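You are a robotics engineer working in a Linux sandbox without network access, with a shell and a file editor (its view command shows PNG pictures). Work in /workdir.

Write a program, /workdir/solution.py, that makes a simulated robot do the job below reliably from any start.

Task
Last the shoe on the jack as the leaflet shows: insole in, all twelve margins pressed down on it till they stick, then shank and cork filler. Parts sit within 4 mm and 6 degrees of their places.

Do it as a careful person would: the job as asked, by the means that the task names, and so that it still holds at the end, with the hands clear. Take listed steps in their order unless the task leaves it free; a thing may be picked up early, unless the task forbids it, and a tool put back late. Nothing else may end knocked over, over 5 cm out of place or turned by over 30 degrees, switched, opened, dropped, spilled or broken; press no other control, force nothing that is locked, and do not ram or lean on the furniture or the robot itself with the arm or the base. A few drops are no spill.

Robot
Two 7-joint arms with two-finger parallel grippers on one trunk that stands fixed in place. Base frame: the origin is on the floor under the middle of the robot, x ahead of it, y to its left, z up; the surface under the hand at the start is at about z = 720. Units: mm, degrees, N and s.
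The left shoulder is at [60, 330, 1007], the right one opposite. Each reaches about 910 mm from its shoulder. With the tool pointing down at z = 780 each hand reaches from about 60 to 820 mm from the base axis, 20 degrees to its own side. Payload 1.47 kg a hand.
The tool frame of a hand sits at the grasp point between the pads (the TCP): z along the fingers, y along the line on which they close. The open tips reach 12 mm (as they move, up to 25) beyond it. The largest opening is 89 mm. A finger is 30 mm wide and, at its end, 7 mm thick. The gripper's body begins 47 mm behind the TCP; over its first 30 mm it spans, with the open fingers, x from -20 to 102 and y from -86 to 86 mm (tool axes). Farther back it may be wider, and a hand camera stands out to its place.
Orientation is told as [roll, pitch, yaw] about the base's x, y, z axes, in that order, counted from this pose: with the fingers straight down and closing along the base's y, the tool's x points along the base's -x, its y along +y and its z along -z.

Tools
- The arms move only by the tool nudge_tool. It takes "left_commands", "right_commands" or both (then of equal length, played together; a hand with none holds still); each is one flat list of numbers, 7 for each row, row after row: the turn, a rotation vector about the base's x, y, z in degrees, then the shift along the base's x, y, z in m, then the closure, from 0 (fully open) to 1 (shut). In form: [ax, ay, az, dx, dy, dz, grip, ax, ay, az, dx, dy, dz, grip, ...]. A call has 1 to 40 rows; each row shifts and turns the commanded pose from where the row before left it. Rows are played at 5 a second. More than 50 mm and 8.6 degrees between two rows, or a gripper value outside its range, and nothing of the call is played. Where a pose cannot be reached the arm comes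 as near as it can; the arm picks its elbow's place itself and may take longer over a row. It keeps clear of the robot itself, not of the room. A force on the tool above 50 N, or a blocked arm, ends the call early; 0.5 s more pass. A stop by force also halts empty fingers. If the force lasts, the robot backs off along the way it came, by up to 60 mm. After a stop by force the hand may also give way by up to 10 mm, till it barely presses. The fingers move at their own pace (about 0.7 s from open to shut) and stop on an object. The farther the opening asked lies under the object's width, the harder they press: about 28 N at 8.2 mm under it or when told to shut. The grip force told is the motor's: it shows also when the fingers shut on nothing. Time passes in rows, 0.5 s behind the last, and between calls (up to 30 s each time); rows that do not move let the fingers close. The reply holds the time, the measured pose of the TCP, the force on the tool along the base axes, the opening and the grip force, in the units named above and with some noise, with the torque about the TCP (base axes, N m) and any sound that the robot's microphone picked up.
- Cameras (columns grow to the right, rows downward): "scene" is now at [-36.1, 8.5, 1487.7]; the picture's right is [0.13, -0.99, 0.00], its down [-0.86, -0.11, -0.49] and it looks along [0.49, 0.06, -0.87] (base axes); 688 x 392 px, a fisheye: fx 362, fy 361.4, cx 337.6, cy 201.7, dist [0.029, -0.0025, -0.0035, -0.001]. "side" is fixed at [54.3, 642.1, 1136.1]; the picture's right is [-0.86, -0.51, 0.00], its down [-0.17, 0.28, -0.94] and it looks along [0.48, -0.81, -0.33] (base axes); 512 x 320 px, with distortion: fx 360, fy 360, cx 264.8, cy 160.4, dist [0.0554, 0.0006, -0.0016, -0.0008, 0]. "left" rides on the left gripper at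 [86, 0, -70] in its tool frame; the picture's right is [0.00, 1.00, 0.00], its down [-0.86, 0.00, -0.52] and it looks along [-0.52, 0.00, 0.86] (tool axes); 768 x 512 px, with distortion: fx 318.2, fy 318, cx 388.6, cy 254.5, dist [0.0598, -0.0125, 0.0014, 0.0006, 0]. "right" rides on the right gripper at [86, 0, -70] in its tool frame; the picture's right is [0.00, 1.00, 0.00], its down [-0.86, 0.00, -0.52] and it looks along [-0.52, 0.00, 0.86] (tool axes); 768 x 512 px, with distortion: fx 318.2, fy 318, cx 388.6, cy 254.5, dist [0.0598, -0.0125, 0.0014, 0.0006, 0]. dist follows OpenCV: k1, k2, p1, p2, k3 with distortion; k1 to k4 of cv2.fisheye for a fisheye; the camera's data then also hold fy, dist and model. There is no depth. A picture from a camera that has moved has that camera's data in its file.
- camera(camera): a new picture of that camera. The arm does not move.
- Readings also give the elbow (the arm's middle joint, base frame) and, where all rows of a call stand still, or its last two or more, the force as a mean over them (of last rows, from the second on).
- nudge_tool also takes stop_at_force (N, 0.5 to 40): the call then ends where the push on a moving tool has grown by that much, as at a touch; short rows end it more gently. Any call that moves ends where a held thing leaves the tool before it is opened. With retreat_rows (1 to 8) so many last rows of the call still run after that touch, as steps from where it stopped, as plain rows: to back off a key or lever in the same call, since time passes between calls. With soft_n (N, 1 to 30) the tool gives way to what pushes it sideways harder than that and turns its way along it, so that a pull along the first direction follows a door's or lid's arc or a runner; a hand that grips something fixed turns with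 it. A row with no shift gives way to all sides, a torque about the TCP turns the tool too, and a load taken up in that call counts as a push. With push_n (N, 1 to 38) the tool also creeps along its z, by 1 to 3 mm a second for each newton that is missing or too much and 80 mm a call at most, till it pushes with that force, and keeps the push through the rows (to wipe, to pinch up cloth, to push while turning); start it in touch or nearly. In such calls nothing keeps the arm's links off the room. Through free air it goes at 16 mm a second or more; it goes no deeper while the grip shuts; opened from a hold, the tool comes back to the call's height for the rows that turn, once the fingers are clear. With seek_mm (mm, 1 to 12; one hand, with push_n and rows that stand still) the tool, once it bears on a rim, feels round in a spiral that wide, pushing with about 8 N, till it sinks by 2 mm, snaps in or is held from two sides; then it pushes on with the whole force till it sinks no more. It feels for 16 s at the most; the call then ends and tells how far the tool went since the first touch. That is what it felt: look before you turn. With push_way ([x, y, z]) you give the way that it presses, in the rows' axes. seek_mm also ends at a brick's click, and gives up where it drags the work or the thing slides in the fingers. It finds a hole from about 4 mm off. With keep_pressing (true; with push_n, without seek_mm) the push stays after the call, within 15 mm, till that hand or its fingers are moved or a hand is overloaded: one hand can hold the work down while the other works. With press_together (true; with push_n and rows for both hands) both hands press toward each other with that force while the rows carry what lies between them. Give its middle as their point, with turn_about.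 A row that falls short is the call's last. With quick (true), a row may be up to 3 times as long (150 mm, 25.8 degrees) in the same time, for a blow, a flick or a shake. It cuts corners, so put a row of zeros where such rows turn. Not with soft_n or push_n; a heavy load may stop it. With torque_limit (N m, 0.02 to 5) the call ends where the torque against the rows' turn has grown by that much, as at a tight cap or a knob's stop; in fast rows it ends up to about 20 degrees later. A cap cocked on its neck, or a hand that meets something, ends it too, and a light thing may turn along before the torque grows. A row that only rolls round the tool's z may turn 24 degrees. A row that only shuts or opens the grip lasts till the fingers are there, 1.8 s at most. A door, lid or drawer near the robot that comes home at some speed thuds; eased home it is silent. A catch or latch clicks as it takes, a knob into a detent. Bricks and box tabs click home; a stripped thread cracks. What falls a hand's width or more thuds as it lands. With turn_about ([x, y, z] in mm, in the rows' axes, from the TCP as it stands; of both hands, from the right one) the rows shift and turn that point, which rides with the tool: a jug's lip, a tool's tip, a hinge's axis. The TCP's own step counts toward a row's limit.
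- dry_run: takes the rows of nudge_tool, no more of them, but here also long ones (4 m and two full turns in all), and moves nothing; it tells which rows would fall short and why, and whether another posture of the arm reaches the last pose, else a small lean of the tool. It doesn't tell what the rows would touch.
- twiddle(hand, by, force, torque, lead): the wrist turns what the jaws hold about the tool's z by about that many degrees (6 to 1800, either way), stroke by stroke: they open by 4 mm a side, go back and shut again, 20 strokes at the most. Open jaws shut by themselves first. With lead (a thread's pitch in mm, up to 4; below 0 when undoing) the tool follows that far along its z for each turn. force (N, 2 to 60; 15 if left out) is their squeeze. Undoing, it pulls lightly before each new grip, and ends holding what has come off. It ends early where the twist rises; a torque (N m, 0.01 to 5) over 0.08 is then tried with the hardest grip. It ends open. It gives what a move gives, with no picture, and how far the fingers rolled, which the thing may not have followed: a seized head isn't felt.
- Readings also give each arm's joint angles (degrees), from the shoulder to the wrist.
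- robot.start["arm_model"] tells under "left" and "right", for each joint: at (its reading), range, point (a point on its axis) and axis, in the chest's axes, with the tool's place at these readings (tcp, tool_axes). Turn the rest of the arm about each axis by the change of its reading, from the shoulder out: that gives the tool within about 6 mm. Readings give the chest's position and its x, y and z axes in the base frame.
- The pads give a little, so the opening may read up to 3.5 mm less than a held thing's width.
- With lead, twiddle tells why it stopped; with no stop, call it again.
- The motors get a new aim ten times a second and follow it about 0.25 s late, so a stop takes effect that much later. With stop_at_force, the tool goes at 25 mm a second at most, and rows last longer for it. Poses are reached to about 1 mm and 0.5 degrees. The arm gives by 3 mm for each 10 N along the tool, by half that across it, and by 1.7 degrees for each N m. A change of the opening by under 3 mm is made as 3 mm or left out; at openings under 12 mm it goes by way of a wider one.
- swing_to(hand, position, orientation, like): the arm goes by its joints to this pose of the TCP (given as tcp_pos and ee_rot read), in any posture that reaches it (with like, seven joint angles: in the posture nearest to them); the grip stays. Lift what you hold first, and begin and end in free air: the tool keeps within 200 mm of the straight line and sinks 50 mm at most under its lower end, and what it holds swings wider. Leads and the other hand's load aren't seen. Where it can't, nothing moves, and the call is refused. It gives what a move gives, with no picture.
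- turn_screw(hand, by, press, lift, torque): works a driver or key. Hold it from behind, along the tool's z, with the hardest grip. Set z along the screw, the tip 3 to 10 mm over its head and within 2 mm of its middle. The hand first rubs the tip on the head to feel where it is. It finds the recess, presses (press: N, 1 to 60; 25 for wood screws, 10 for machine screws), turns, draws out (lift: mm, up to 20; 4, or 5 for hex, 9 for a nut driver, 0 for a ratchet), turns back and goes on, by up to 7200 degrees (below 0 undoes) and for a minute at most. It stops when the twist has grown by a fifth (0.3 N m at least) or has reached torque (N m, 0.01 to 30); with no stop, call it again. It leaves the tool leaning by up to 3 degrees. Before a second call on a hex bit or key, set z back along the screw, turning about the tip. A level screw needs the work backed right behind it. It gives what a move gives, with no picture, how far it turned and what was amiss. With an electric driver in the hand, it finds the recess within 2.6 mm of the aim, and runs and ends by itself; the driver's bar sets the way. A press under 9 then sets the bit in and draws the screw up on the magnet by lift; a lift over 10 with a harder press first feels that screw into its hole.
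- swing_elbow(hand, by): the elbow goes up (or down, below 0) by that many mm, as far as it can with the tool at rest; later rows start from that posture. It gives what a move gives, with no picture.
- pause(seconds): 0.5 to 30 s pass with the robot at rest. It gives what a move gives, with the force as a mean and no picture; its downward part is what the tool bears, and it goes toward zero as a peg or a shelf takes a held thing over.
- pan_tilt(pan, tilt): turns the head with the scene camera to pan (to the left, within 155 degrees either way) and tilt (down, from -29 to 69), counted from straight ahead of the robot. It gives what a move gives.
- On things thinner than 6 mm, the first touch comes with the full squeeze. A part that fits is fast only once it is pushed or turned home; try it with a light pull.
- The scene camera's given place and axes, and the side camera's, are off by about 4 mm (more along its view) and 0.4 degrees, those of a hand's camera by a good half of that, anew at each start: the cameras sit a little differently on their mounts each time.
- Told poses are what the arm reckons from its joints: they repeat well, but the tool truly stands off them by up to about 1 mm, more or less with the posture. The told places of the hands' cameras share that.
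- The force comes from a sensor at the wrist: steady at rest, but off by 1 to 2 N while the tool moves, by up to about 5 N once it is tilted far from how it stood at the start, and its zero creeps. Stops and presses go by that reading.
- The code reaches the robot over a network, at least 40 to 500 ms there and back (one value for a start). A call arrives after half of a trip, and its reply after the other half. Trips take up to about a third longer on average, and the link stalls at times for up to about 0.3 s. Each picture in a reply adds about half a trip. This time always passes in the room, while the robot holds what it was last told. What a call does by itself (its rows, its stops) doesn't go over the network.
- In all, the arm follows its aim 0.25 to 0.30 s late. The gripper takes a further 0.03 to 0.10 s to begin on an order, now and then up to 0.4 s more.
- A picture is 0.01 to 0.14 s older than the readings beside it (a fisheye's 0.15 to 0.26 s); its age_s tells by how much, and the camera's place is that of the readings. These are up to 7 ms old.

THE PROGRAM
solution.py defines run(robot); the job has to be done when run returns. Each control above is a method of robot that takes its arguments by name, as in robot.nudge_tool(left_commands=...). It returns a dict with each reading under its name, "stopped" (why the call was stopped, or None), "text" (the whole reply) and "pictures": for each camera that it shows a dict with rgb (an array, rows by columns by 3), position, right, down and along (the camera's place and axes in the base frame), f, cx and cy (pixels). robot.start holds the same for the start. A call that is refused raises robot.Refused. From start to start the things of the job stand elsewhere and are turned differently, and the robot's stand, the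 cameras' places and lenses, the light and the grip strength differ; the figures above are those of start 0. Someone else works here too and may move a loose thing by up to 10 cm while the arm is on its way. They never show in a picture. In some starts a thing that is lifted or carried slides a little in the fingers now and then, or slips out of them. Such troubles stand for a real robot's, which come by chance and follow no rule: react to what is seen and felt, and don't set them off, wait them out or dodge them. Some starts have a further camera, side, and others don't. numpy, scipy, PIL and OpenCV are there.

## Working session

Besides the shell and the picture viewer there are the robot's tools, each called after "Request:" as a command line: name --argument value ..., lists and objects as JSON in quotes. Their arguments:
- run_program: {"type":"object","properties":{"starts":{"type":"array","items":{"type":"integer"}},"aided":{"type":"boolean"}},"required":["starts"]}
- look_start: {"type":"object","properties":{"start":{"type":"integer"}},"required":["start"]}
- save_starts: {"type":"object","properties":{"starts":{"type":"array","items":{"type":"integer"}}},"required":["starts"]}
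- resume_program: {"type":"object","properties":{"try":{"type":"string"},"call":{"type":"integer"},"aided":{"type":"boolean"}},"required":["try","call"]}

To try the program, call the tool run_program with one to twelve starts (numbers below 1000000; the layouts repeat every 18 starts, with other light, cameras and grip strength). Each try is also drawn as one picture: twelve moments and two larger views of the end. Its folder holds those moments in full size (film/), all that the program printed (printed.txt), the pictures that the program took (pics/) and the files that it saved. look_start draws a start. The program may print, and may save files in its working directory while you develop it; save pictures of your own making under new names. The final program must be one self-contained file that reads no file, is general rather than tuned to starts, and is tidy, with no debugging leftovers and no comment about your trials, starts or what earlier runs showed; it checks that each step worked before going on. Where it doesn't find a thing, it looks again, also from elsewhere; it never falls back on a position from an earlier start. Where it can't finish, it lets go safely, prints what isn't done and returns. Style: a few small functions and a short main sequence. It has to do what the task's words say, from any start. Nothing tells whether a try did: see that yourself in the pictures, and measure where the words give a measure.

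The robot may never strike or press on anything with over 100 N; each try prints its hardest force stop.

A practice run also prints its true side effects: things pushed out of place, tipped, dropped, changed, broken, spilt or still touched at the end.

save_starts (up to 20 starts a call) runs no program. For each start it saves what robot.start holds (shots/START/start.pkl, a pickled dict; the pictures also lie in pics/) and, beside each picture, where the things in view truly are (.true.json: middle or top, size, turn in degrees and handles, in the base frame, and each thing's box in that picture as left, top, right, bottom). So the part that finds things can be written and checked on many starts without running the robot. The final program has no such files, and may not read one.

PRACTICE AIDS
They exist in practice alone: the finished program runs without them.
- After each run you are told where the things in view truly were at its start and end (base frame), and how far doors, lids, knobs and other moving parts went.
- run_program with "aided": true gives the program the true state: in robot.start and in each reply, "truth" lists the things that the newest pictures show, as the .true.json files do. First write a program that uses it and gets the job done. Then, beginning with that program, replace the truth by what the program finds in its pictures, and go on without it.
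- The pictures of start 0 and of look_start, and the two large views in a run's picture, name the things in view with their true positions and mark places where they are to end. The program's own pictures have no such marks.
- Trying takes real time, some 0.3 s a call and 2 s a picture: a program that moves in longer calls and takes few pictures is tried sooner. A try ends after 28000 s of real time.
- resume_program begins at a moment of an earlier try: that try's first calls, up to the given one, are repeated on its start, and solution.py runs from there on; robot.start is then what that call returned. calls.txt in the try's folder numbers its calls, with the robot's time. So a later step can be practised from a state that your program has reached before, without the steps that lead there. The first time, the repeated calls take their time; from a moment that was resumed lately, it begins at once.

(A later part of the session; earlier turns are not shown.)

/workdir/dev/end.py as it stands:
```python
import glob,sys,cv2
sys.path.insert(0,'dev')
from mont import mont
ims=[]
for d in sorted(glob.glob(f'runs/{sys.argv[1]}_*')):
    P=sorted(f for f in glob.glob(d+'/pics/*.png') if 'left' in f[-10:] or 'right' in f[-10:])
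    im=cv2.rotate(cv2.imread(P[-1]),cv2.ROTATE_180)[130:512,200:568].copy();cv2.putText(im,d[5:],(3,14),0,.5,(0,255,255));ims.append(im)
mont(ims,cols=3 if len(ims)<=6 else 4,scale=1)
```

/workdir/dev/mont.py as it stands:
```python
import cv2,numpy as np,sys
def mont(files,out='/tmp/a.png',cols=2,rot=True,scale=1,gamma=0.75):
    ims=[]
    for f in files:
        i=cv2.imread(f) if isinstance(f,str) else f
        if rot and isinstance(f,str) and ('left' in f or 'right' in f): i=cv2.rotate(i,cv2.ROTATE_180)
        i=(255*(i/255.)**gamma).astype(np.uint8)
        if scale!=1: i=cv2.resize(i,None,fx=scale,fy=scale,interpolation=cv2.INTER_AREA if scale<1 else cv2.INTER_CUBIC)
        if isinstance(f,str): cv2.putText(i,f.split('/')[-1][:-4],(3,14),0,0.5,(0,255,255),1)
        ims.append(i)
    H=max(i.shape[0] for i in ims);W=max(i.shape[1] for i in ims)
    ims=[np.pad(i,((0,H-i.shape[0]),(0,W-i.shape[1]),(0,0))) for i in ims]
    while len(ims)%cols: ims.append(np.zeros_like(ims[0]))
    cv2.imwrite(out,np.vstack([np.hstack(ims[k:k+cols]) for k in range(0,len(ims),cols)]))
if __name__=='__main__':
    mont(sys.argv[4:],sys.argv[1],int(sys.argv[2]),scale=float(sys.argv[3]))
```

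Request:
run_program --starts '[80010,80011,80012,80013,80015,80016,80018,80020,80021]' --aided false

```text
start 80010: the program ran to its end; ended at 399 s after 231 calls; force stops 0; side effects: none; picture: runs/053_start80010/film.png
truly, at the start (base frame, mm): riveted insole board middle [416.0, 131.0, 754.0], turned -17.0 degrees; wooden shank middle [392.0, -185.0, 752.0], turned 19.0 degrees; cork filler middle [531.0, -137.0, 752.0], turned 19.0 degrees; jack shoe inner quarter margin middle [379.0, 9.0, 847.0], turned to 102.0 degrees (shut 0.0, open 102.0); jack shoe inner heel corner margin middle [334.0, 6.0, 847.0], turned to 102.0 degrees (shut 0.0, open 102.0); jack shoe inner waist margin middle [443.0, 8.0, 848.0], turned to 102.0 degrees (shut 0.0, open 102.0); jack shoe heel back margin middle [316.0, -25.0, 847.0], turned to 102.0 degrees (shut 0.0, open 102.0); jack shoe inner ball margin middle [512.0, 22.0, 849.0], turned to 102.0 degrees (shut 0.0, open 102.0); jack shoe outer heel corner margin middle [334.0, -55.0, 847.0], turned to 102.0 degrees (shut 0.0, open 102.0); jack shoe outer quarter margin middle [378.0, -61.0, 846.0], turned to 102.0 degrees (shut 0.0, open 102.0); jack shoe outer waist margin middle [443.0, -65.0, 847.0], turned to 102.0 degrees (shut 0.0, open 102.0); jack shoe inner toe margin middle [575.0, 14.0, 847.0], turned to 102.0 degrees (shut 0.0, open 102.0); jack shoe outer ball margin middle [514.0, -74.0, 848.0], turned to 102.0 degrees (shut 0.0, open 102.0); insole rest middle [416.0, 131.0, 735.0], turned -17.0 degrees; jack shoe outer toe margin middle [575.0, -58.0, 847.0], turned to 102.0 degrees (shut 0.0, open 102.0); jack shoe toe tip margin middle [608.0, -22.0, 846.0], turned to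 102.0 degrees (shut 0.0, open 102.0)
truly, at the end (base frame, mm): riveted insole board middle [463.0, -25.0, 838.0], turned 0.0 degrees; wooden shank middle [426.0, -27.0, 839.0], turned 0.0 degrees; cork filler middle [537.0, -25.0, 839.0], turned 0.0 degrees; jack shoe outer quarter margin middle [379.0, -48.0, 839.0], turned to 0.5 degrees (shut 0.0, open 102.0); jack shoe outer heel corner margin middle [341.0, -43.0, 839.0], turned to 0.6 degrees (shut 0.0, open 102.0); jack shoe outer waist margin middle [444.0, -52.0, 839.0], turned to 0.5 degrees (shut 0.0, open 102.0); jack shoe heel back margin middle [330.0, -25.0, 839.0], turned to 0.5 degrees (shut 0.0, open 102.0); filler rest middle [470.0, -165.0, 735.0], turned 17.0 degrees; insole rest middle [416.0, 131.0, 735.0], turned -17.0 degrees; jack shoe inner heel corner margin middle [341.0, -7.0, 839.0], turned to 0.5 degrees (shut 0.0, open 102.0); jack shoe outer ball margin middle [514.0, -59.0, 839.0], turned to 0.5 degrees (shut 0.0, open 102.0); jack shoe inner quarter margin middle [378.0, -4.0, 839.0], turned to 0.5 degrees (shut 0.0, open 102.0); jack shoe inner waist margin middle [444.0, -7.0, 839.0], turned to 0.5 degrees (shut 0.0, open 102.0); lasted black shoe middle [565.0, 590.0, 786.0], turned -90.0 degrees; jack shoe outer toe margin middle [570.0, -47.0, 839.0], turned to 0.5 degrees (shut 0.0, open 102.0); jack shoe inner ball margin middle [515.0, 7.0, 839.0], turned to 0.5 degrees (shut 0.0, open 102.0)
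truly, parts that move: jack shoe inner quarter margin turns from 0 (shut) to 102 (open) degrees: 102 at the start, -0 to 102 on the way, 0.5 at the end; jack shoe inner heel corner margin turns from 0 (shut) to 102 (open) degrees: 102 at the start, -0 to 102 on the way, 0.5 at the end; jack shoe inner waist margin turns from 0 (shut) to 102 (open) degrees: 102 at the start, -0 to 113.9 on the way, 0.5 at the end; jack shoe heel back margin turns from 0 (shut) to 102 (open) degrees: 102 at the start, -0 to 102 on the way, 0.5 at the end; jack shoe inner ball margin turns from 0 (shut) to 102 (open) degrees: 102 at the start, -0 to 102 on the way, 0.5 at the end; jack shoe outer heel corner margin turns from 0 (shut) to 102 (open) degrees: 102 at the start, -0 to 102 on the way, 0.6 at the end; jack shoe outer quarter margin turns from 0 (shut) to 102 (open) degrees: 102 at the start, -0 to 102 on the way, 0.5 at the end; jack shoe outer waist margin turns from 0 (shut) to 102 (open) degrees: 102 at the start, -0 to 115.9 on the way, 0.5 at the end

start 80011: the program ran to its end; ended at 324 s after 216 calls; force stops 0; side effects: none; picture: runs/053_start80011/film.png
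truly, at the start (base frame, mm): riveted insole board middle [428.0, 123.0, 754.0], turned 16.0 degrees; wooden shank middle [321.0, -200.0, 752.0], turned 16.0 degrees; cork filler middle [463.0, -161.0, 752.0], turned 16.0 degrees; jack shoe outer waist margin middle [393.0, -65.0, 847.0], turned to 102.0 degrees (shut 0.0, open 102.0); jack shoe outer ball margin middle [464.0, -74.0, 848.0], turned to 102.0 degrees (shut 0.0, open 102.0); jack shoe outer quarter margin middle [328.0, -61.0, 846.0], turned to 102.0 degrees (shut 0.0, open 102.0); jack shoe inner waist margin middle [393.0, 8.0, 848.0], turned to 102.0 degrees (shut 0.0, open 102.0); jack shoe inner quarter margin middle [329.0, 9.0, 847.0], turned to 102.0 degrees (shut 0.0, open 102.0); jack shoe inner ball margin middle [462.0, 22.0, 849.0], turned to 102.0 degrees (shut 0.0, open 102.0); jack shoe outer toe margin middle [525.0, -58.0, 847.0], turned to 102.0 degrees (shut 0.0, open 102.0); jack shoe outer heel corner margin middle [284.0, -55.0, 847.0], turned to 102.0 degrees (shut 0.0, open 102.0); jack shoe inner heel corner margin middle [284.0, 6.0, 847.0], turned to 102.0 degrees (shut 0.0, open 102.0); jack shoe heel back margin middle [266.0, -25.0, 847.0], turned to 102.0 degrees (shut 0.0, open 102.0); jack shoe inner toe margin middle [525.0, 14.0, 847.0], turned to 102.0 degrees (shut 0.0, open 102.0); filler rest middle [398.0, -178.0, 735.0], turned 16.0 degrees; jack shoe toe tip margin middle [558.0, -22.0, 846.0], turned to 102.0 degrees (shut 0.0, open 102.0)
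truly, at the end (base frame, mm): riveted insole board middle [413.0, -25.0, 838.0], turned 0.0 degrees; wooden shank middle [376.0, -27.0, 839.0], turned 0.0 degrees; cork filler middle [485.0, -24.0, 839.0], turned 0.0 degrees; jack shoe outer quarter margin middle [329.0, -48.0, 839.0], turned to 0.5 degrees (shut 0.0, open 102.0); filler rest middle [398.0, -178.0, 735.0], turned 16.0 degrees; jack shoe outer waist margin middle [394.0, -52.0, 839.0], turned to 0.5 degrees (shut 0.0, open 102.0); jack shoe outer heel corner margin middle [291.0, -43.0, 839.0], turned to 0.5 degrees (shut 0.0, open 102.0); jack shoe outer ball margin middle [464.0, -59.0, 839.0], turned to 0.5 degrees (shut 0.0, open 102.0); jack shoe heel back margin middle [280.0, -25.0, 839.0], turned to 0.5 degrees (shut 0.0, open 102.0); lasted black shoe middle [515.0, 590.0, 786.0], turned -90.0 degrees; jack shoe inner heel corner margin middle [291.0, -7.0, 839.0], turned to 0.5 degrees (shut 0.0, open 102.0); jack shoe inner quarter margin middle [328.0, -4.0, 839.0], turned to 0.5 degrees (shut 0.0, open 102.0); insole rest middle [428.0, 123.0, 735.0], turned 16.0 degrees; jack shoe inner waist margin middle [394.0, -7.0, 839.0], turned to 0.5 degrees (shut 0.0, open 102.0); jack shoe outer toe margin middle [520.0, -47.0, 839.0], turned to 0.5 degrees (shut 0.0, open 102.0); jack shoe inner ball margin middle [465.0, 7.0, 839.0], turned to 0.5 degrees (shut 0.0, open 102.0)
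truly, parts that move: jack shoe outer waist margin turns from 0 (shut) to 102 (open) degrees: 102 at the start, -0 to 106.8 on the way, 0.5 at the end; jack shoe outer ball margin turns from 0 (shut) to 102 (open) degrees: 102 at the start, -0 to 102 on the way, 0.5 at the end; jack shoe outer quarter margin turns from 0 (shut) to 102 (open) degrees: 102 at the start, -0 to 102 on the way, 0.5 at the end; jack shoe inner waist margin turns from 0 (shut) to 102 (open) degrees: 102 at the start, -0 to 110.9 on the way, 0.5 at the end; jack shoe inner quarter margin turns from 0 (shut) to 102 (open) degrees: 102 at the start, -0 to 102 on the way, 0.5 at the end; jack shoe inner ball margin turns from 0 (shut) to 102 (open) degrees: 102 at the start, -0 to 102 on the way, 0.5 at the end; jack shoe outer toe margin turns from 0 (shut) to 102 (open) degrees: 102 at the start, -0 to 102 on the way, 0.5 at the end; jack shoe outer heel corner margin turns from 0 (shut) to 102 (open) degrees: 102 at the start, -0 to 102 on the way, 0.5 at the end

start 80012: the program ran to its end; ended at 467 s after 231 calls; force stops 0; side effects: none; picture: runs/053_start80012/film.png
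truly, at the start (base frame, mm): riveted insole board middle [376.0, 118.0, 754.0], turned 16.0 degrees; wooden shank middle [309.0, -188.0, 752.0], turned 0.0 degrees; cork filler middle [456.0, -189.0, 752.0], turned 0.0 degrees; jack shoe inner waist margin middle [393.0, -42.0, 848.0], turned to 102.0 degrees (shut 0.0, open 102.0); jack shoe inner ball margin middle [462.0, -28.0, 849.0], turned to 102.0 degrees (shut 0.0, open 102.0); jack shoe inner quarter margin middle [329.0, -41.0, 847.0], turned to 102.0 degrees (shut 0.0, open 102.0); jack shoe inner heel corner margin middle [284.0, -44.0, 847.0], turned to 102.0 degrees (shut 0.0, open 102.0); jack shoe outer waist margin middle [393.0, -115.0, 847.0], turned to 102.0 degrees (shut 0.0, open 102.0); jack shoe inner toe margin middle [525.0, -36.0, 847.0], turned to 102.0 degrees (shut 0.0, open 102.0); jack shoe outer quarter margin middle [329.0, -111.0, 846.0], turned to 102.0 degrees (shut 0.0, open 102.0); jack shoe heel back margin middle [266.0, -75.0, 847.0], turned to 102.0 degrees (shut 0.0, open 102.0); jack shoe outer ball margin middle [464.0, -124.0, 848.0], turned to 102.0 degrees (shut 0.0, open 102.0); jack shoe outer heel corner margin middle [284.0, -105.0, 847.0], turned to 102.0 degrees (shut 0.0, open 102.0); jack shoe outer toe margin middle [525.0, -108.0, 847.0], turned to 102.0 degrees (shut 0.0, open 102.0); jack shoe toe tip margin middle [558.0, -72.0, 846.0], turned to 102.0 degrees (shut 0.0, open 102.0); insole rest middle [375.0, 119.0, 735.0], turned 16.0 degrees
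truly, at the end (base frame, mm): riveted insole board middle [412.0, -75.0, 838.0], turned 0.0 degrees; wooden shank middle [375.0, -78.0, 839.0], turned 0.0 degrees; cork filler middle [484.0, -75.0, 839.0], turned 1.0 degrees; jack shoe outer quarter margin middle [329.0, -98.0, 839.0], turned to 0.6 degrees (shut 0.0, open 102.0); jack shoe outer waist margin middle [394.0, -102.0, 839.0], turned to 0.5 degrees (shut 0.0, open 102.0); jack shoe outer heel corner margin middle [291.0, -93.0, 839.0], turned to 0.5 degrees (shut 0.0, open 102.0); jack shoe outer ball margin middle [464.0, -109.0, 839.0], turned to 0.5 degrees (shut 0.0, open 102.0); jack shoe heel back margin middle [280.0, -75.0, 839.0], turned to 0.5 degrees (shut 0.0, open 102.0); filler rest middle [391.0, -200.0, 735.0], turned 0.0 degrees; jack shoe inner heel corner margin middle [291.0, -57.0, 839.0], turned to 0.5 degrees (shut 0.0, open 102.0); jack shoe inner quarter margin middle [328.0, -54.0, 839.0], turned to 0.5 degrees (shut 0.0, open 102.0); jack shoe inner waist margin middle [394.0, -57.0, 839.0], turned to 0.5 degrees (shut 0.0, open 102.0); lasted black shoe middle [515.0, 540.0, 786.0], turned -90.0 degrees; jack shoe outer toe margin middle [520.0, -97.0, 839.0], turned to 0.5 degrees (shut 0.0, open 102.0); jack shoe inner ball margin middle [465.0, -43.0, 839.0], turned to 0.5 degrees (shut 0.0, open 102.0); insole rest middle [375.0, 119.0, 735.0], turned 16.0 degrees
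truly, parts that move: jack shoe inner waist margin turns from 0 (shut) to 102 (open) degrees: 102 at the start, -0 to 110.3 on the way, 0.5 at the end; jack shoe inner ball margin turns from 0 (shut) to 102 (open) degrees: 102 at the start, -0 to 102 on the way, 0.5 at the end; jack shoe inner quarter margin turns from 0 (shut) to 102 (open) degrees: 102 at the start, -0 to 102 on the way, 0.5 at the end; jack shoe inner heel corner margin turns from 0 (shut) to 102 (open) degrees: 102 at the start, -0 to 102 on the way, 0.5 at the end; jack shoe outer waist margin turns from 0 (shut) to 102 (open) degrees: 102 at the start, -0 to 106.8 on the way, 0.5 at the end; jack shoe inner toe margin turns from 0 (shut) to 102 (open) degrees: 102 at the start, -0 to 102 on the way, 0.5 at the end; jack shoe outer quarter margin turns from 0 (shut) to 102 (open) degrees: 102 at the start, -0 to 102 on the way, 0.6 at the end; jack shoe heel back margin turns from 0 (shut) to 102 (open) degrees: 102 at the start, -0 to 102 on the way, 0.5 at the end

start 80013: the program ran to its end; ended at 329 s after 217 calls; force stops 0; side effects: none; picture: runs/053_start80013/film.png
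truly, at the start (base frame, mm): riveted insole board middle [388.0, 123.0, 754.0], turned -12.0 degrees; wooden shank middle [390.0, -208.0, 752.0], turned -20.0 degrees; cork filler middle [527.0, -260.0, 752.0], turned -20.0 degrees; jack shoe outer waist margin middle [393.0, -115.0, 847.0], turned to 102.0 degrees (shut 0.0, open 102.0); jack shoe outer ball margin middle [464.0, -124.0, 848.0], turned to 102.0 degrees (shut 0.0, open 102.0); jack shoe outer quarter margin middle [329.0, -111.0, 846.0], turned to 102.0 degrees (shut 0.0, open 102.0); jack shoe outer heel corner margin middle [284.0, -105.0, 847.0], turned to 102.0 degrees (shut 0.0, open 102.0); jack shoe inner waist margin middle [393.0, -42.0, 848.0], turned to 102.0 degrees (shut 0.0, open 102.0); jack shoe inner quarter margin middle [329.0, -41.0, 847.0], turned to 102.0 degrees (shut 0.0, open 102.0); jack shoe inner ball margin middle [462.0, -28.0, 849.0], turned to 102.0 degrees (shut 0.0, open 102.0); jack shoe outer toe margin middle [525.0, -108.0, 847.0], turned to 102.0 degrees (shut 0.0, open 102.0); jack shoe heel back margin middle [266.0, -75.0, 847.0], turned to 102.0 degrees (shut 0.0, open 102.0); jack shoe inner heel corner margin middle [284.0, -44.0, 847.0], turned to 102.0 degrees (shut 0.0, open 102.0); jack shoe inner toe margin middle [525.0, -36.0, 847.0], turned to 102.0 degrees (shut 0.0, open 102.0); jack shoe toe tip margin middle [558.0, -72.0, 846.0], turned to 102.0 degrees (shut 0.0, open 102.0); filler rest middle [464.0, -236.0, 735.0], turned -20.0 degrees
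truly, at the end (base frame, mm): riveted insole board middle [414.0, -74.0, 838.0], turned 0.0 degrees; wooden shank middle [376.0, -76.0, 839.0], turned 0.0 degrees; cork filler middle [484.0, -76.0, 839.0], turned 0.0 degrees; jack shoe outer quarter margin middle [329.0, -98.0, 839.0], turned to 0.6 degrees (shut 0.0, open 102.0); jack shoe outer waist margin middle [394.0, -102.0, 839.0], turned to 0.6 degrees (shut 0.0, open 102.0); jack shoe outer heel corner margin middle [291.0, -93.0, 839.0], turned to 0.5 degrees (shut 0.0, open 102.0); jack shoe outer ball margin middle [464.0, -109.0, 839.0], turned to 0.5 degrees (shut 0.0, open 102.0); jack shoe heel back margin middle [280.0, -75.0, 839.0], turned to 0.5 degrees (shut 0.0, open 102.0); jack shoe inner heel corner margin middle [291.0, -57.0, 839.0], turned to 0.5 degrees (shut 0.0, open 102.0); jack shoe inner quarter margin middle [328.0, -54.0, 839.0], turned to 0.5 degrees (shut 0.0, open 102.0); filler rest middle [465.0, -236.0, 735.0], turned -20.0 degrees; jack shoe inner waist margin middle [394.0, -57.0, 839.0], turned to 0.5 degrees (shut 0.0, open 102.0); lasted black shoe middle [515.0, 540.0, 786.0], turned -90.0 degrees; jack shoe outer toe margin middle [520.0, -97.0, 839.0], turned to 0.5 degrees (shut 0.0, open 102.0); jack shoe inner ball margin middle [465.0, -43.0, 839.0], turned to 0.5 degrees (shut 0.0, open 102.0); insole rest middle [388.0, 123.0, 735.0], turned -12.0 degrees
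truly, parts that move: jack shoe outer waist margin turns from 0 (shut) to 102 (open) degrees: 102 at the start, -0 to 115.5 on the way, 0.6 at the end; jack shoe outer ball margin turns from 0 (shut) to 102 (open) degrees: 102 at the start, -0 to 102 on the way, 0.5 at the end; jack shoe outer quarter margin turns from 0 (shut) to 102 (open) degrees: 102 at the start, -0 to 102 on the way, 0.6 at the end; jack shoe outer heel corner margin turns from 0 (shut) to 102 (open) degrees: 102 at the start, -0 to 102 on the way, 0.5 at the end; jack shoe inner waist margin turns from 0 (shut) to 102 (open) degrees: 102 at the start, -0 to 114.5 on the way, 0.5 at the end; jack shoe inner quarter margin turns from 0 (shut) to 102 (open) degrees: 102 at the start, -0 to 102 on the way, 0.5 at the end; jack shoe inner ball margin turns from 0 (shut) to 102 (open) degrees: 102 at the start, -0 to 102 on the way, 0.5 at the end; jack shoe outer toe margin turns from 0 (shut) to 102 (open) degrees: 102 at the start, -0 to 102 on the way, 0.5 at the end

start 80015: the program ran to its end; ended at 387 s after 231 calls; force stops 0; side effects: none; picture: runs/053_start80015/film.png
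truly, at the start (base frame, mm): riveted insole board middle [466.0, 224.0, 754.0], turned -22.0 degrees; wooden shank middle [323.0, 6.0, 752.0], turned -28.0 degrees; cork filler middle [452.0, -63.0, 752.0], turned -28.0 degrees; jack shoe inner waist margin middle [443.0, 107.0, 848.0], turned to 102.0 degrees (shut 0.0, open 102.0); jack shoe inner ball margin middle [512.0, 122.0, 849.0], turned to 102.0 degrees (shut 0.0, open 102.0); jack shoe inner quarter margin middle [379.0, 109.0, 847.0], turned to 102.0 degrees (shut 0.0, open 102.0); jack shoe inner heel corner margin middle [334.0, 106.0, 847.0], turned to 102.0 degrees (shut 0.0, open 102.0); jack shoe inner toe margin middle [575.0, 114.0, 847.0], turned to 102.0 degrees (shut 0.0, open 102.0); jack shoe heel back margin middle [316.0, 75.0, 847.0], turned to 102.0 degrees (shut 0.0, open 102.0); jack shoe outer waist margin middle [443.0, 35.0, 847.0], turned to 102.0 degrees (shut 0.0, open 102.0); jack shoe outer quarter margin middle [378.0, 39.0, 846.0], turned to 102.0 degrees (shut 0.0, open 102.0); insole rest middle [466.0, 224.0, 735.0], turned -22.0 degrees; jack shoe outer heel corner margin middle [334.0, 45.0, 847.0], turned to 102.0 degrees (shut 0.0, open 102.0); jack shoe outer ball margin middle [514.0, 26.0, 848.0], turned to 102.0 degrees (shut 0.0, open 102.0); jack shoe toe tip margin middle [608.0, 78.0, 846.0], turned to 102.0 degrees (shut 0.0, open 102.0); jack shoe outer toe margin middle [575.0, 41.0, 847.0], turned to 102.0 degrees (shut 0.0, open 102.0)
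truly, at the end (base frame, mm): riveted insole board middle [464.0, 75.0, 838.0], turned -1.0 degrees; wooden shank middle [427.0, 72.0, 839.0], turned -1.0 degrees; cork filler middle [535.0, 76.0, 839.0], turned 0.0 degrees; jack shoe inner heel corner margin middle [341.0, 93.0, 839.0], turned to 0.5 degrees (shut 0.0, open 102.0); jack shoe inner quarter margin middle [378.0, 96.0, 839.0], turned to 0.5 degrees (shut 0.0, open 102.0); jack shoe heel back margin middle [330.0, 75.0, 839.0], turned to 0.5 degrees (shut 0.0, open 102.0); jack shoe inner waist margin middle [444.0, 93.0, 839.0], turned to 0.5 degrees (shut 0.0, open 102.0); jack shoe outer heel corner margin middle [341.0, 57.0, 839.0], turned to 0.5 degrees (shut 0.0, open 102.0); jack shoe outer quarter margin middle [379.0, 51.0, 839.0], turned to 0.6 degrees (shut 0.0, open 102.0); insole rest middle [466.0, 225.0, 735.0], turned -22.0 degrees; jack shoe inner ball margin middle [515.0, 107.0, 839.0], turned to 0.5 degrees (shut 0.0, open 102.0); jack shoe outer waist margin middle [444.0, 48.0, 839.0], turned to 0.5 degrees (shut 0.0, open 102.0); jack shoe inner toe margin middle [570.0, 102.0, 839.0], turned to 0.5 degrees (shut 0.0, open 102.0); jack shoe outer ball margin middle [514.0, 40.0, 839.0], turned to 0.5 degrees (shut 0.0, open 102.0); jack shoe toe tip margin middle [596.0, 78.0, 839.0], turned to 0.5 degrees (shut 0.0, open 102.0); jack shoe outer toe margin middle [570.0, 53.0, 839.0], turned to 0.5 degrees (shut 0.0, open 102.0)
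truly, parts that move: jack shoe inner waist margin turns from 0 (shut) to 102 (open) degrees: 102 at the start, -0 to 107.3 on the way, 0.5 at the end; jack shoe inner ball margin turns from 0 (shut) to 102 (open) degrees: 102 at the start, -0 to 102 on the way, 0.5 at the end; jack shoe inner quarter margin turns from 0 (shut) to 102 (open) degrees: 102 at the start, -0 to 102 on the way, 0.5 at the end; jack shoe inner heel corner margin turns from 0 (shut) to 102 (open) degrees: 102 at the start, -0 to 102 on the way, 0.5 at the end; jack shoe inner toe margin turns from 0 (shut) to 102 (open) degrees: 102 at the start, -0 to 102 on the way, 0.5 at the end; jack shoe heel back margin turns from 0 (shut) to 102 (open) degrees: 102 at the start, -0 to 102 on the way, 0.5 at the end; jack shoe outer waist margin turns from 0 (shut) to 102 (open) degrees: 102 at the start, -0 to 108.7 on the way, 0.5 at the end; jack shoe outer quarter margin turns from 0 (shut) to 102 (open) degrees: 102 at the start, -0 to 102 on the way, 0.6 at the end

start 80016: the program ran to its end; ended at 376 s after 230 calls; force stops 0; side effects: none; picture: runs/053_start80016/film.png
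truly, at the start (base frame, mm): riveted insole board middle [417.0, 139.0, 754.0], turned -27.0 degrees; wooden shank middle [350.0, -152.0, 752.0], turned 4.0 degrees; cork filler middle [496.0, -141.0, 752.0], turned 4.0 degrees; jack shoe inner ball margin middle [462.0, 22.0, 849.0], turned to 102.0 degrees (shut 0.0, open 102.0); jack shoe inner waist margin middle [393.0, 7.0, 848.0], turned to 102.0 degrees (shut 0.0, open 102.0); jack shoe inner toe margin middle [525.0, 14.0, 847.0], turned to 102.0 degrees (shut 0.0, open 102.0); jack shoe inner quarter margin middle [329.0, 9.0, 847.0], turned to 102.0 degrees (shut 0.0, open 102.0); jack shoe toe tip margin middle [558.0, -22.0, 846.0], turned to 102.0 degrees (shut 0.0, open 102.0); jack shoe outer waist margin middle [393.0, -65.0, 847.0], turned to 102.0 degrees (shut 0.0, open 102.0); jack shoe inner heel corner margin middle [284.0, 6.0, 847.0], turned to 102.0 degrees (shut 0.0, open 102.0); jack shoe outer ball margin middle [464.0, -74.0, 848.0], turned to 102.0 degrees (shut 0.0, open 102.0); jack shoe outer toe margin middle [525.0, -59.0, 847.0], turned to 102.0 degrees (shut 0.0, open 102.0); jack shoe outer quarter margin middle [328.0, -61.0, 846.0], turned to 102.0 degrees (shut 0.0, open 102.0); jack shoe heel back margin middle [266.0, -25.0, 847.0], turned to 102.0 degrees (shut 0.0, open 102.0); jack shoe outer heel corner margin middle [284.0, -55.0, 847.0], turned to 102.0 degrees (shut 0.0, open 102.0); insole rest middle [418.0, 139.0, 735.0], turned -27.0 degrees
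truly, at the end (base frame, mm): riveted insole board middle [411.0, -26.0, 838.0], turned -1.0 degrees; wooden shank middle [375.0, -28.0, 839.0], turned -1.0 degrees; cork filler middle [487.0, -25.0, 839.0], turned 0.0 degrees; jack shoe outer quarter margin middle [329.0, -49.0, 839.0], turned to 0.6 degrees (shut 0.0, open 102.0); jack shoe outer waist margin middle [394.0, -52.0, 839.0], turned to 0.5 degrees (shut 0.0, open 102.0); jack shoe outer heel corner margin middle [291.0, -43.0, 839.0], turned to 0.5 degrees (shut 0.0, open 102.0); jack shoe outer ball margin middle [464.0, -60.0, 839.0], turned to 0.5 degrees (shut 0.0, open 102.0); filler rest middle [431.0, -152.0, 735.0], turned 4.0 degrees; jack shoe heel back margin middle [280.0, -25.0, 839.0], turned to 0.5 degrees (shut 0.0, open 102.0); insole rest middle [418.0, 139.0, 735.0], turned -27.0 degrees; lasted black shoe middle [515.0, 590.0, 786.0], turned -90.0 degrees; jack shoe inner heel corner margin middle [291.0, -7.0, 839.0], turned to 0.6 degrees (shut 0.0, open 102.0); jack shoe inner quarter margin middle [328.0, -4.0, 839.0], turned to 0.5 degrees (shut 0.0, open 102.0); jack shoe inner waist margin middle [394.0, -7.0, 839.0], turned to 0.5 degrees (shut 0.0, open 102.0); jack shoe outer toe margin middle [520.0, -47.0, 839.0], turned to 0.5 degrees (shut 0.0, open 102.0); jack shoe inner ball margin middle [465.0, 7.0, 839.0], turned to 0.5 degrees (shut 0.0, open 102.0)
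truly, parts that move: jack shoe inner ball margin turns from 0 (shut) to 102 (open) degrees: 102 at the start, -0 to 102 on the way, 0.5 at the end; jack shoe inner waist margin turns from 0 (shut) to 102 (open) degrees: 102 at the start, -0 to 102.9 on the way, 0.5 at the end; jack shoe inner toe margin turns from 0 (shut) to 102 (open) degrees: 102 at the start, -0 to 102 on the way, 0.5 at the end; jack shoe inner quarter margin turns from 0 (shut) to 102 (open) degrees: 102 at the start, -0 to 102 on the way, 0.5 at the end; jack shoe toe tip margin turns from 0 (shut) to 102 (open) degrees: 102 at the start, -0 to 102 on the way, 0.5 at the end; jack shoe outer waist margin turns from 0 (shut) to 102 (open) degrees: 102 at the start, -0 to 104 on the way, 0.5 at the end; jack shoe inner heel corner margin turns from 0 (shut) to 102 (open) degrees: 102 at the start, -0 to 102 on the way, 0.6 at the end; jack shoe outer ball margin turns from 0 (shut) to 102 (open) degrees: 102 at the start, -0 to 102 on the way, 0.5 at the end

start 80018: the program ran to its end; ended at 415 s after 217 calls; force stops 0; side effects: none; picture: runs/053_start80018/film.png
truly, at the start (base frame, mm): riveted insole board middle [458.0, 168.0, 754.0], turned -10.0 degrees; wooden shank middle [414.0, -150.0, 752.0], turned -25.0 degrees; cork filler middle [547.0, -213.0, 752.0], turned -25.0 degrees; jack shoe inner heel corner margin middle [384.0, 6.0, 847.0], turned to 102.0 degrees (shut 0.0, open 102.0); jack shoe inner quarter margin middle [429.0, 9.0, 847.0], turned to 102.0 degrees (shut 0.0, open 102.0); jack shoe heel back margin middle [366.0, -25.0, 847.0], turned to 102.0 degrees (shut 0.0, open 102.0); jack shoe inner waist margin middle [493.0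, 8.0, 848.0], turned to 102.0 degrees (shut 0.0, open 102.0); jack shoe outer heel corner margin middle [384.0, -55.0, 847.0], turned to 102.0 degrees (shut 0.0, open 102.0); jack shoe outer quarter margin middle [428.0, -61.0, 846.0], turned to 102.0 degrees (shut 0.0, open 102.0); jack shoe inner ball margin middle [562.0, 22.0, 849.0], turned to 102.0 degrees (shut 0.0, open 102.0); jack shoe outer waist margin middle [493.0, -65.0, 847.0], turned to 102.0 degrees (shut 0.0, open 102.0); jack shoe outer ball margin middle [564.0, -74.0, 848.0], turned to 102.0 degrees (shut 0.0, open 102.0); jack shoe inner toe margin middle [625.0, 14.0, 847.0], turned to 102.0 degrees (shut 0.0, open 102.0); insole rest middle [458.0, 169.0, 735.0], turned -10.0 degrees; jack shoe outer toe margin middle [625.0, -58.0, 847.0], turned to 102.0 degrees (shut 0.0, open 102.0); filler rest middle [486.0, -184.0, 735.0], turned -25.0 degrees
truly, at the end (base frame, mm): riveted insole board middle [512.0, -25.0, 838.0], turned -1.0 degrees; wooden shank middle [476.0, -27.0, 839.0], turned -1.0 degrees; cork filler middle [585.0, -26.0, 839.0], turned -1.0 degrees; jack shoe outer heel corner margin middle [391.0, -43.0, 839.0], turned to 0.5 degrees (shut 0.0, open 102.0); jack shoe outer quarter margin middle [429.0, -48.0, 839.0], turned to 0.5 degrees (shut 0.0, open 102.0); jack shoe heel back margin middle [380.0, -25.0, 839.0], turned to 0.5 degrees (shut 0.0, open 102.0); insole rest middle [458.0, 169.0, 735.0], turned -10.0 degrees; filler rest middle [486.0, -184.0, 735.0], turned -25.0 degrees; jack shoe outer waist margin middle [494.0, -52.0, 839.0], turned to 0.5 degrees (shut 0.0, open 102.0); jack shoe inner heel corner margin middle [391.0, -7.0, 839.0], turned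 to 0.5 degrees (shut 0.0, open 102.0); jack shoe inner quarter margin middle [428.0, -4.0, 839.0], turned to 0.5 degrees (shut 0.0, open 102.0); jack shoe outer ball margin middle [564.0, -59.0, 839.0], turned to 0.5 degrees (shut 0.0, open 102.0); jack shoe inner waist margin middle [494.0, -7.0, 839.0], turned to -0.0 degrees (shut 0.0, open 102.0)
truly, parts that move: jack shoe inner heel corner margin turns from 0 (shut) to 102 (open) degrees: 102 at the start, -0 to 102 on the way, 0.5 at the end; jack shoe inner quarter margin turns from 0 (shut) to 102 (open) degrees: 102 at the start, -0 to 102 on the way, 0.5 at the end; jack shoe heel back margin turns from 0 (shut) to 102 (open) degrees: 102 at the start, -0 to 102 on the way, 0.5 at the end; jack shoe inner waist margin turns from 0 (shut) to 102 (open) degrees: 102 at the start, -0 to 109 on the way, -0 at the end; jack shoe outer heel corner margin turns from 0 (shut) to 102 (open) degrees: 102 at the start, -0 to 102 on the way, 0.5 at the end; jack shoe outer quarter margin turns from 0 (shut) to 102 (open) degrees: 102 at the start, -0 to 102 on the way, 0.5 at the end; jack shoe inner ball margin turns from 0 (shut) to 102 (open) degrees: 102 at the start, -0 to 102 on the way, 0.5 at the end; jack shoe outer waist margin turns from 0 (shut) to 102 (open) degrees: 102 at the start, -0 to 106.2 on the way, 0.5 at the end

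start 80020: the program ran to its end; ended at 340 s after 217 calls; force stops 0; side effects: none; picture: runs/053_start80020/film.png
truly, at the start (base frame, mm): riveted insole board middle [437.0, 177.0, 754.0], turned 14.0 degrees; wooden shank middle [395.0, -124.0, 752.0], turned -19.0 degrees; cork filler middle [533.0, -173.0, 752.0], turned -19.0 degrees; jack shoe inner waist margin middle [443.0, 58.0, 848.0], turned to 102.0 degrees (shut 0.0, open 102.0); jack shoe inner ball margin middle [512.0, 72.0, 849.0], turned to 102.0 degrees (shut 0.0, open 102.0); jack shoe inner quarter margin middle [379.0, 59.0, 847.0], turned to 102.0 degrees (shut 0.0, open 102.0); jack shoe inner heel corner margin middle [334.0, 56.0, 847.0], turned to 102.0 degrees (shut 0.0, open 102.0); jack shoe inner toe margin middle [575.0, 64.0, 847.0], turned to 102.0 degrees (shut 0.0, open 102.0); jack shoe outer waist margin middle [443.0, -15.0, 847.0], turned to 102.0 degrees (shut 0.0, open 102.0); jack shoe heel back margin middle [316.0, 25.0, 847.0], turned to 102.0 degrees (shut 0.0, open 102.0); jack shoe outer quarter margin middle [378.0, -11.0, 846.0], turned to 102.0 degrees (shut 0.0, open 102.0); jack shoe outer heel corner margin middle [334.0, -5.0, 847.0], turned to 102.0 degrees (shut 0.0, open 102.0); jack shoe outer ball margin middle [514.0, -24.0, 848.0], turned to 102.0 degrees (shut 0.0, open 102.0); jack shoe toe tip margin middle [608.0, 28.0, 846.0], turned to 102.0 degrees (shut 0.0, open 102.0); jack shoe outer toe margin middle [575.0, -8.0, 847.0], turned to 102.0 degrees (shut 0.0, open 102.0); insole rest middle [437.0, 177.0, 735.0], turned 14.0 degrees
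truly, at the end (base frame, mm): riveted insole board middle [462.0, 26.0, 838.0], turned 0.0 degrees; wooden shank middle [425.0, 23.0, 839.0], turned 0.0 degrees; cork filler middle [534.0, 24.0, 839.0], turned 0.0 degrees; jack shoe inner heel corner margin middle [341.0, 43.0, 839.0], turned to 0.5 degrees (shut 0.0, open 102.0); jack shoe inner quarter margin middle [378.0, 46.0, 839.0], turned to 0.5 degrees (shut 0.0, open 102.0); insole rest middle [437.0, 177.0, 735.0], turned 14.0 degrees; jack shoe heel back margin middle [330.0, 25.0, 839.0], turned to 0.5 degrees (shut 0.0, open 102.0); jack shoe inner waist margin middle [444.0, 43.0, 839.0], turned to 0.5 degrees (shut 0.0, open 102.0); jack shoe outer heel corner margin middle [341.0, 7.0, 839.0], turned to 0.5 degrees (shut 0.0, open 102.0); filler rest middle [470.0, -150.0, 735.0], turned -19.0 degrees; jack shoe inner ball margin middle [515.0, 57.0, 839.0], turned to 0.5 degrees (shut 0.0, open 102.0); jack shoe outer quarter margin middle [379.0, 2.0, 839.0], turned to 0.5 degrees (shut 0.0, open 102.0); jack shoe outer waist margin middle [444.0, -2.0, 839.0], turned to 0.5 degrees (shut 0.0, open 102.0); jack shoe inner toe margin middle [570.0, 52.0, 839.0], turned to 0.5 degrees (shut 0.0, open 102.0); jack shoe outer ball margin middle [514.0, -9.0, 839.0], turned to 0.6 degrees (shut 0.0, open 102.0)
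truly, parts that move: jack shoe inner waist margin turns from 0 (shut) to 102 (open) degrees: 102 at the start, -0 to 117.2 on the way, 0.5 at the end; jack shoe inner ball margin turns from 0 (shut) to 102 (open) degrees: 102 at the start, -0 to 102 on the way, 0.5 at the end; jack shoe inner quarter margin turns from 0 (shut) to 102 (open) degrees: 102 at the start, -0 to 102 on the way, 0.5 at the end; jack shoe inner heel corner margin turns from 0 (shut) to 102 (open) degrees: 102 at the start, -0 to 102 on the way, 0.5 at the end; jack shoe inner toe margin turns from 0 (shut) to 102 (open) degrees: 102 at the start, -0 to 102 on the way, 0.5 at the end; jack shoe outer waist margin turns from 0 (shut) to 102 (open) degrees: 102 at the start, -0 to 113.8 on the way, 0.5 at the end; jack shoe heel back margin turns from 0 (shut) to 102 (open) degrees: 102 at the start, -0 to 102 on the way, 0.5 at the end; jack shoe outer quarter margin turns from 0 (shut) to 102 (open) degrees: 102 at the start, -0 to 102 on the way, 0.5 at the end

start 80021: the program ran to its end; ended at 405 s after 231 calls; force stops 0; side effects: none; picture: runs/053_start80021/film.png
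truly, at the start (base frame, mm): riveted insole board middle [348.0, 202.0, 754.0], turned -26.0 degrees; wooden shank middle [333.0, -71.0, 752.0], turned -31.0 degrees; cork filler middle [459.0, -147.0, 752.0], turned -31.0 degrees; jack shoe inner waist margin middle [393.0, 58.0, 848.0], turned to 102.0 degrees (shut 0.0, open 102.0); jack shoe inner quarter margin middle [329.0, 59.0, 847.0], turned to 102.0 degrees (shut 0.0, open 102.0); jack shoe inner ball margin middle [462.0, 72.0, 849.0], turned to 102.0 degrees (shut 0.0, open 102.0); jack shoe inner heel corner margin middle [284.0, 56.0, 847.0], turned to 102.0 degrees (shut 0.0, open 102.0); jack shoe outer waist margin middle [393.0, -15.0, 847.0], turned to 102.0 degrees (shut 0.0, open 102.0); jack shoe outer quarter margin middle [328.0, -11.0, 846.0], turned to 102.0 degrees (shut 0.0, open 102.0); jack shoe heel back margin middle [266.0, 25.0, 847.0], turned to 102.0 degrees (shut 0.0, open 102.0); jack shoe outer heel corner margin middle [284.0, -5.0, 847.0], turned to 102.0 degrees (shut 0.0, open 102.0); jack shoe inner toe margin middle [525.0, 64.0, 847.0], turned to 102.0 degrees (shut 0.0, open 102.0); jack shoe outer ball margin middle [464.0, -24.0, 848.0], turned to 102.0 degrees (shut 0.0, open 102.0); jack shoe outer toe margin middle [525.0, -8.0, 847.0], turned to 102.0 degrees (shut 0.0, open 102.0); jack shoe toe tip margin middle [558.0, 28.0, 846.0], turned to 102.0 degrees (shut 0.0, open 102.0); insole rest middle [348.0, 203.0, 735.0], turned -26.0 degrees
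truly, at the end (base frame, mm): riveted insole board middle [413.0, 26.0, 838.0], turned 0.0 degrees; wooden shank middle [377.0, 23.0, 839.0], turned -1.0 degrees; cork filler middle [485.0, 25.0, 839.0], turned 0.0 degrees; insole rest middle [348.0, 203.0, 735.0], turned -26.0 degrees; jack shoe inner quarter margin middle [328.0, 46.0, 839.0], turned to 0.5 degrees (shut 0.0, open 102.0); jack shoe inner heel corner margin middle [291.0, 43.0, 839.0], turned to 0.5 degrees (shut 0.0, open 102.0); jack shoe inner waist margin middle [394.0, 43.0, 839.0], turned to 0.5 degrees (shut 0.0, open 102.0); jack shoe inner ball margin middle [465.0, 57.0, 839.0], turned to 0.5 degrees (shut 0.0, open 102.0); jack shoe heel back margin middle [280.0, 25.0, 839.0], turned to 0.5 degrees (shut 0.0, open 102.0); filler rest middle [403.0, -118.0, 735.0], turned -31.0 degrees; jack shoe outer heel corner margin middle [291.0, 7.0, 839.0], turned to 0.5 degrees (shut 0.0, open 102.0); jack shoe outer quarter margin middle [329.0, 2.0, 839.0], turned to 0.5 degrees (shut 0.0, open 102.0); jack shoe outer waist margin middle [394.0, -2.0, 839.0], turned to 0.5 degrees (shut 0.0, open 102.0); jack shoe inner toe margin middle [520.0, 52.0, 839.0], turned to 0.5 degrees (shut 0.0, open 102.0); jack shoe outer ball margin middle [464.0, -9.0, 839.0], turned to 0.5 degrees (shut 0.0, open 102.0); lasted black shoe middle [515.0, 640.0, 786.0], turned -90.0 degrees
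truly, parts that move: jack shoe inner waist margin turns from 0 (shut) to 102 (open) degrees: 102 at the start, -0 to 114.3 on the way, 0.5 at the end; jack shoe inner quarter margin turns from 0 (shut) to 102 (open) degrees: 102 at the start, -0 to 102 on the way, 0.5 at the end; jack shoe inner ball margin turns from 0 (shut) to 102 (open) degrees: 102 at the start, -0 to 102 on the way, 0.5 at the end; jack shoe inner heel corner margin turns from 0 (shut) to 102 (open) degrees: 102 at the start, -0 to 102 on the way, 0.5 at the end; jack shoe outer waist margin turns from 0 (shut) to 102 (open) degrees: 102 at the start, -0 to 114.3 on the way, 0.5 at the end; jack shoe outer quarter margin turns from 0 (shut) to 102 (open) degrees: 102 at the start, -0 to 102 on the way, 0.5 at the end; jack shoe heel back margin turns from 0 (shut) to 102 (open) degrees: 102 at the start, -0 to 102 on the way, 0.5 at the end; jack shoe outer heel corner margin turns from 0 (shut) to 102 (open) degrees: 102 at the start, -0 to 102 on the way, 0.5 at the end
```

```bash
cd /workdir; python3 dev/end.py 053; cat runs/053_*/printed.txt | wc -c
```

```text
0
```

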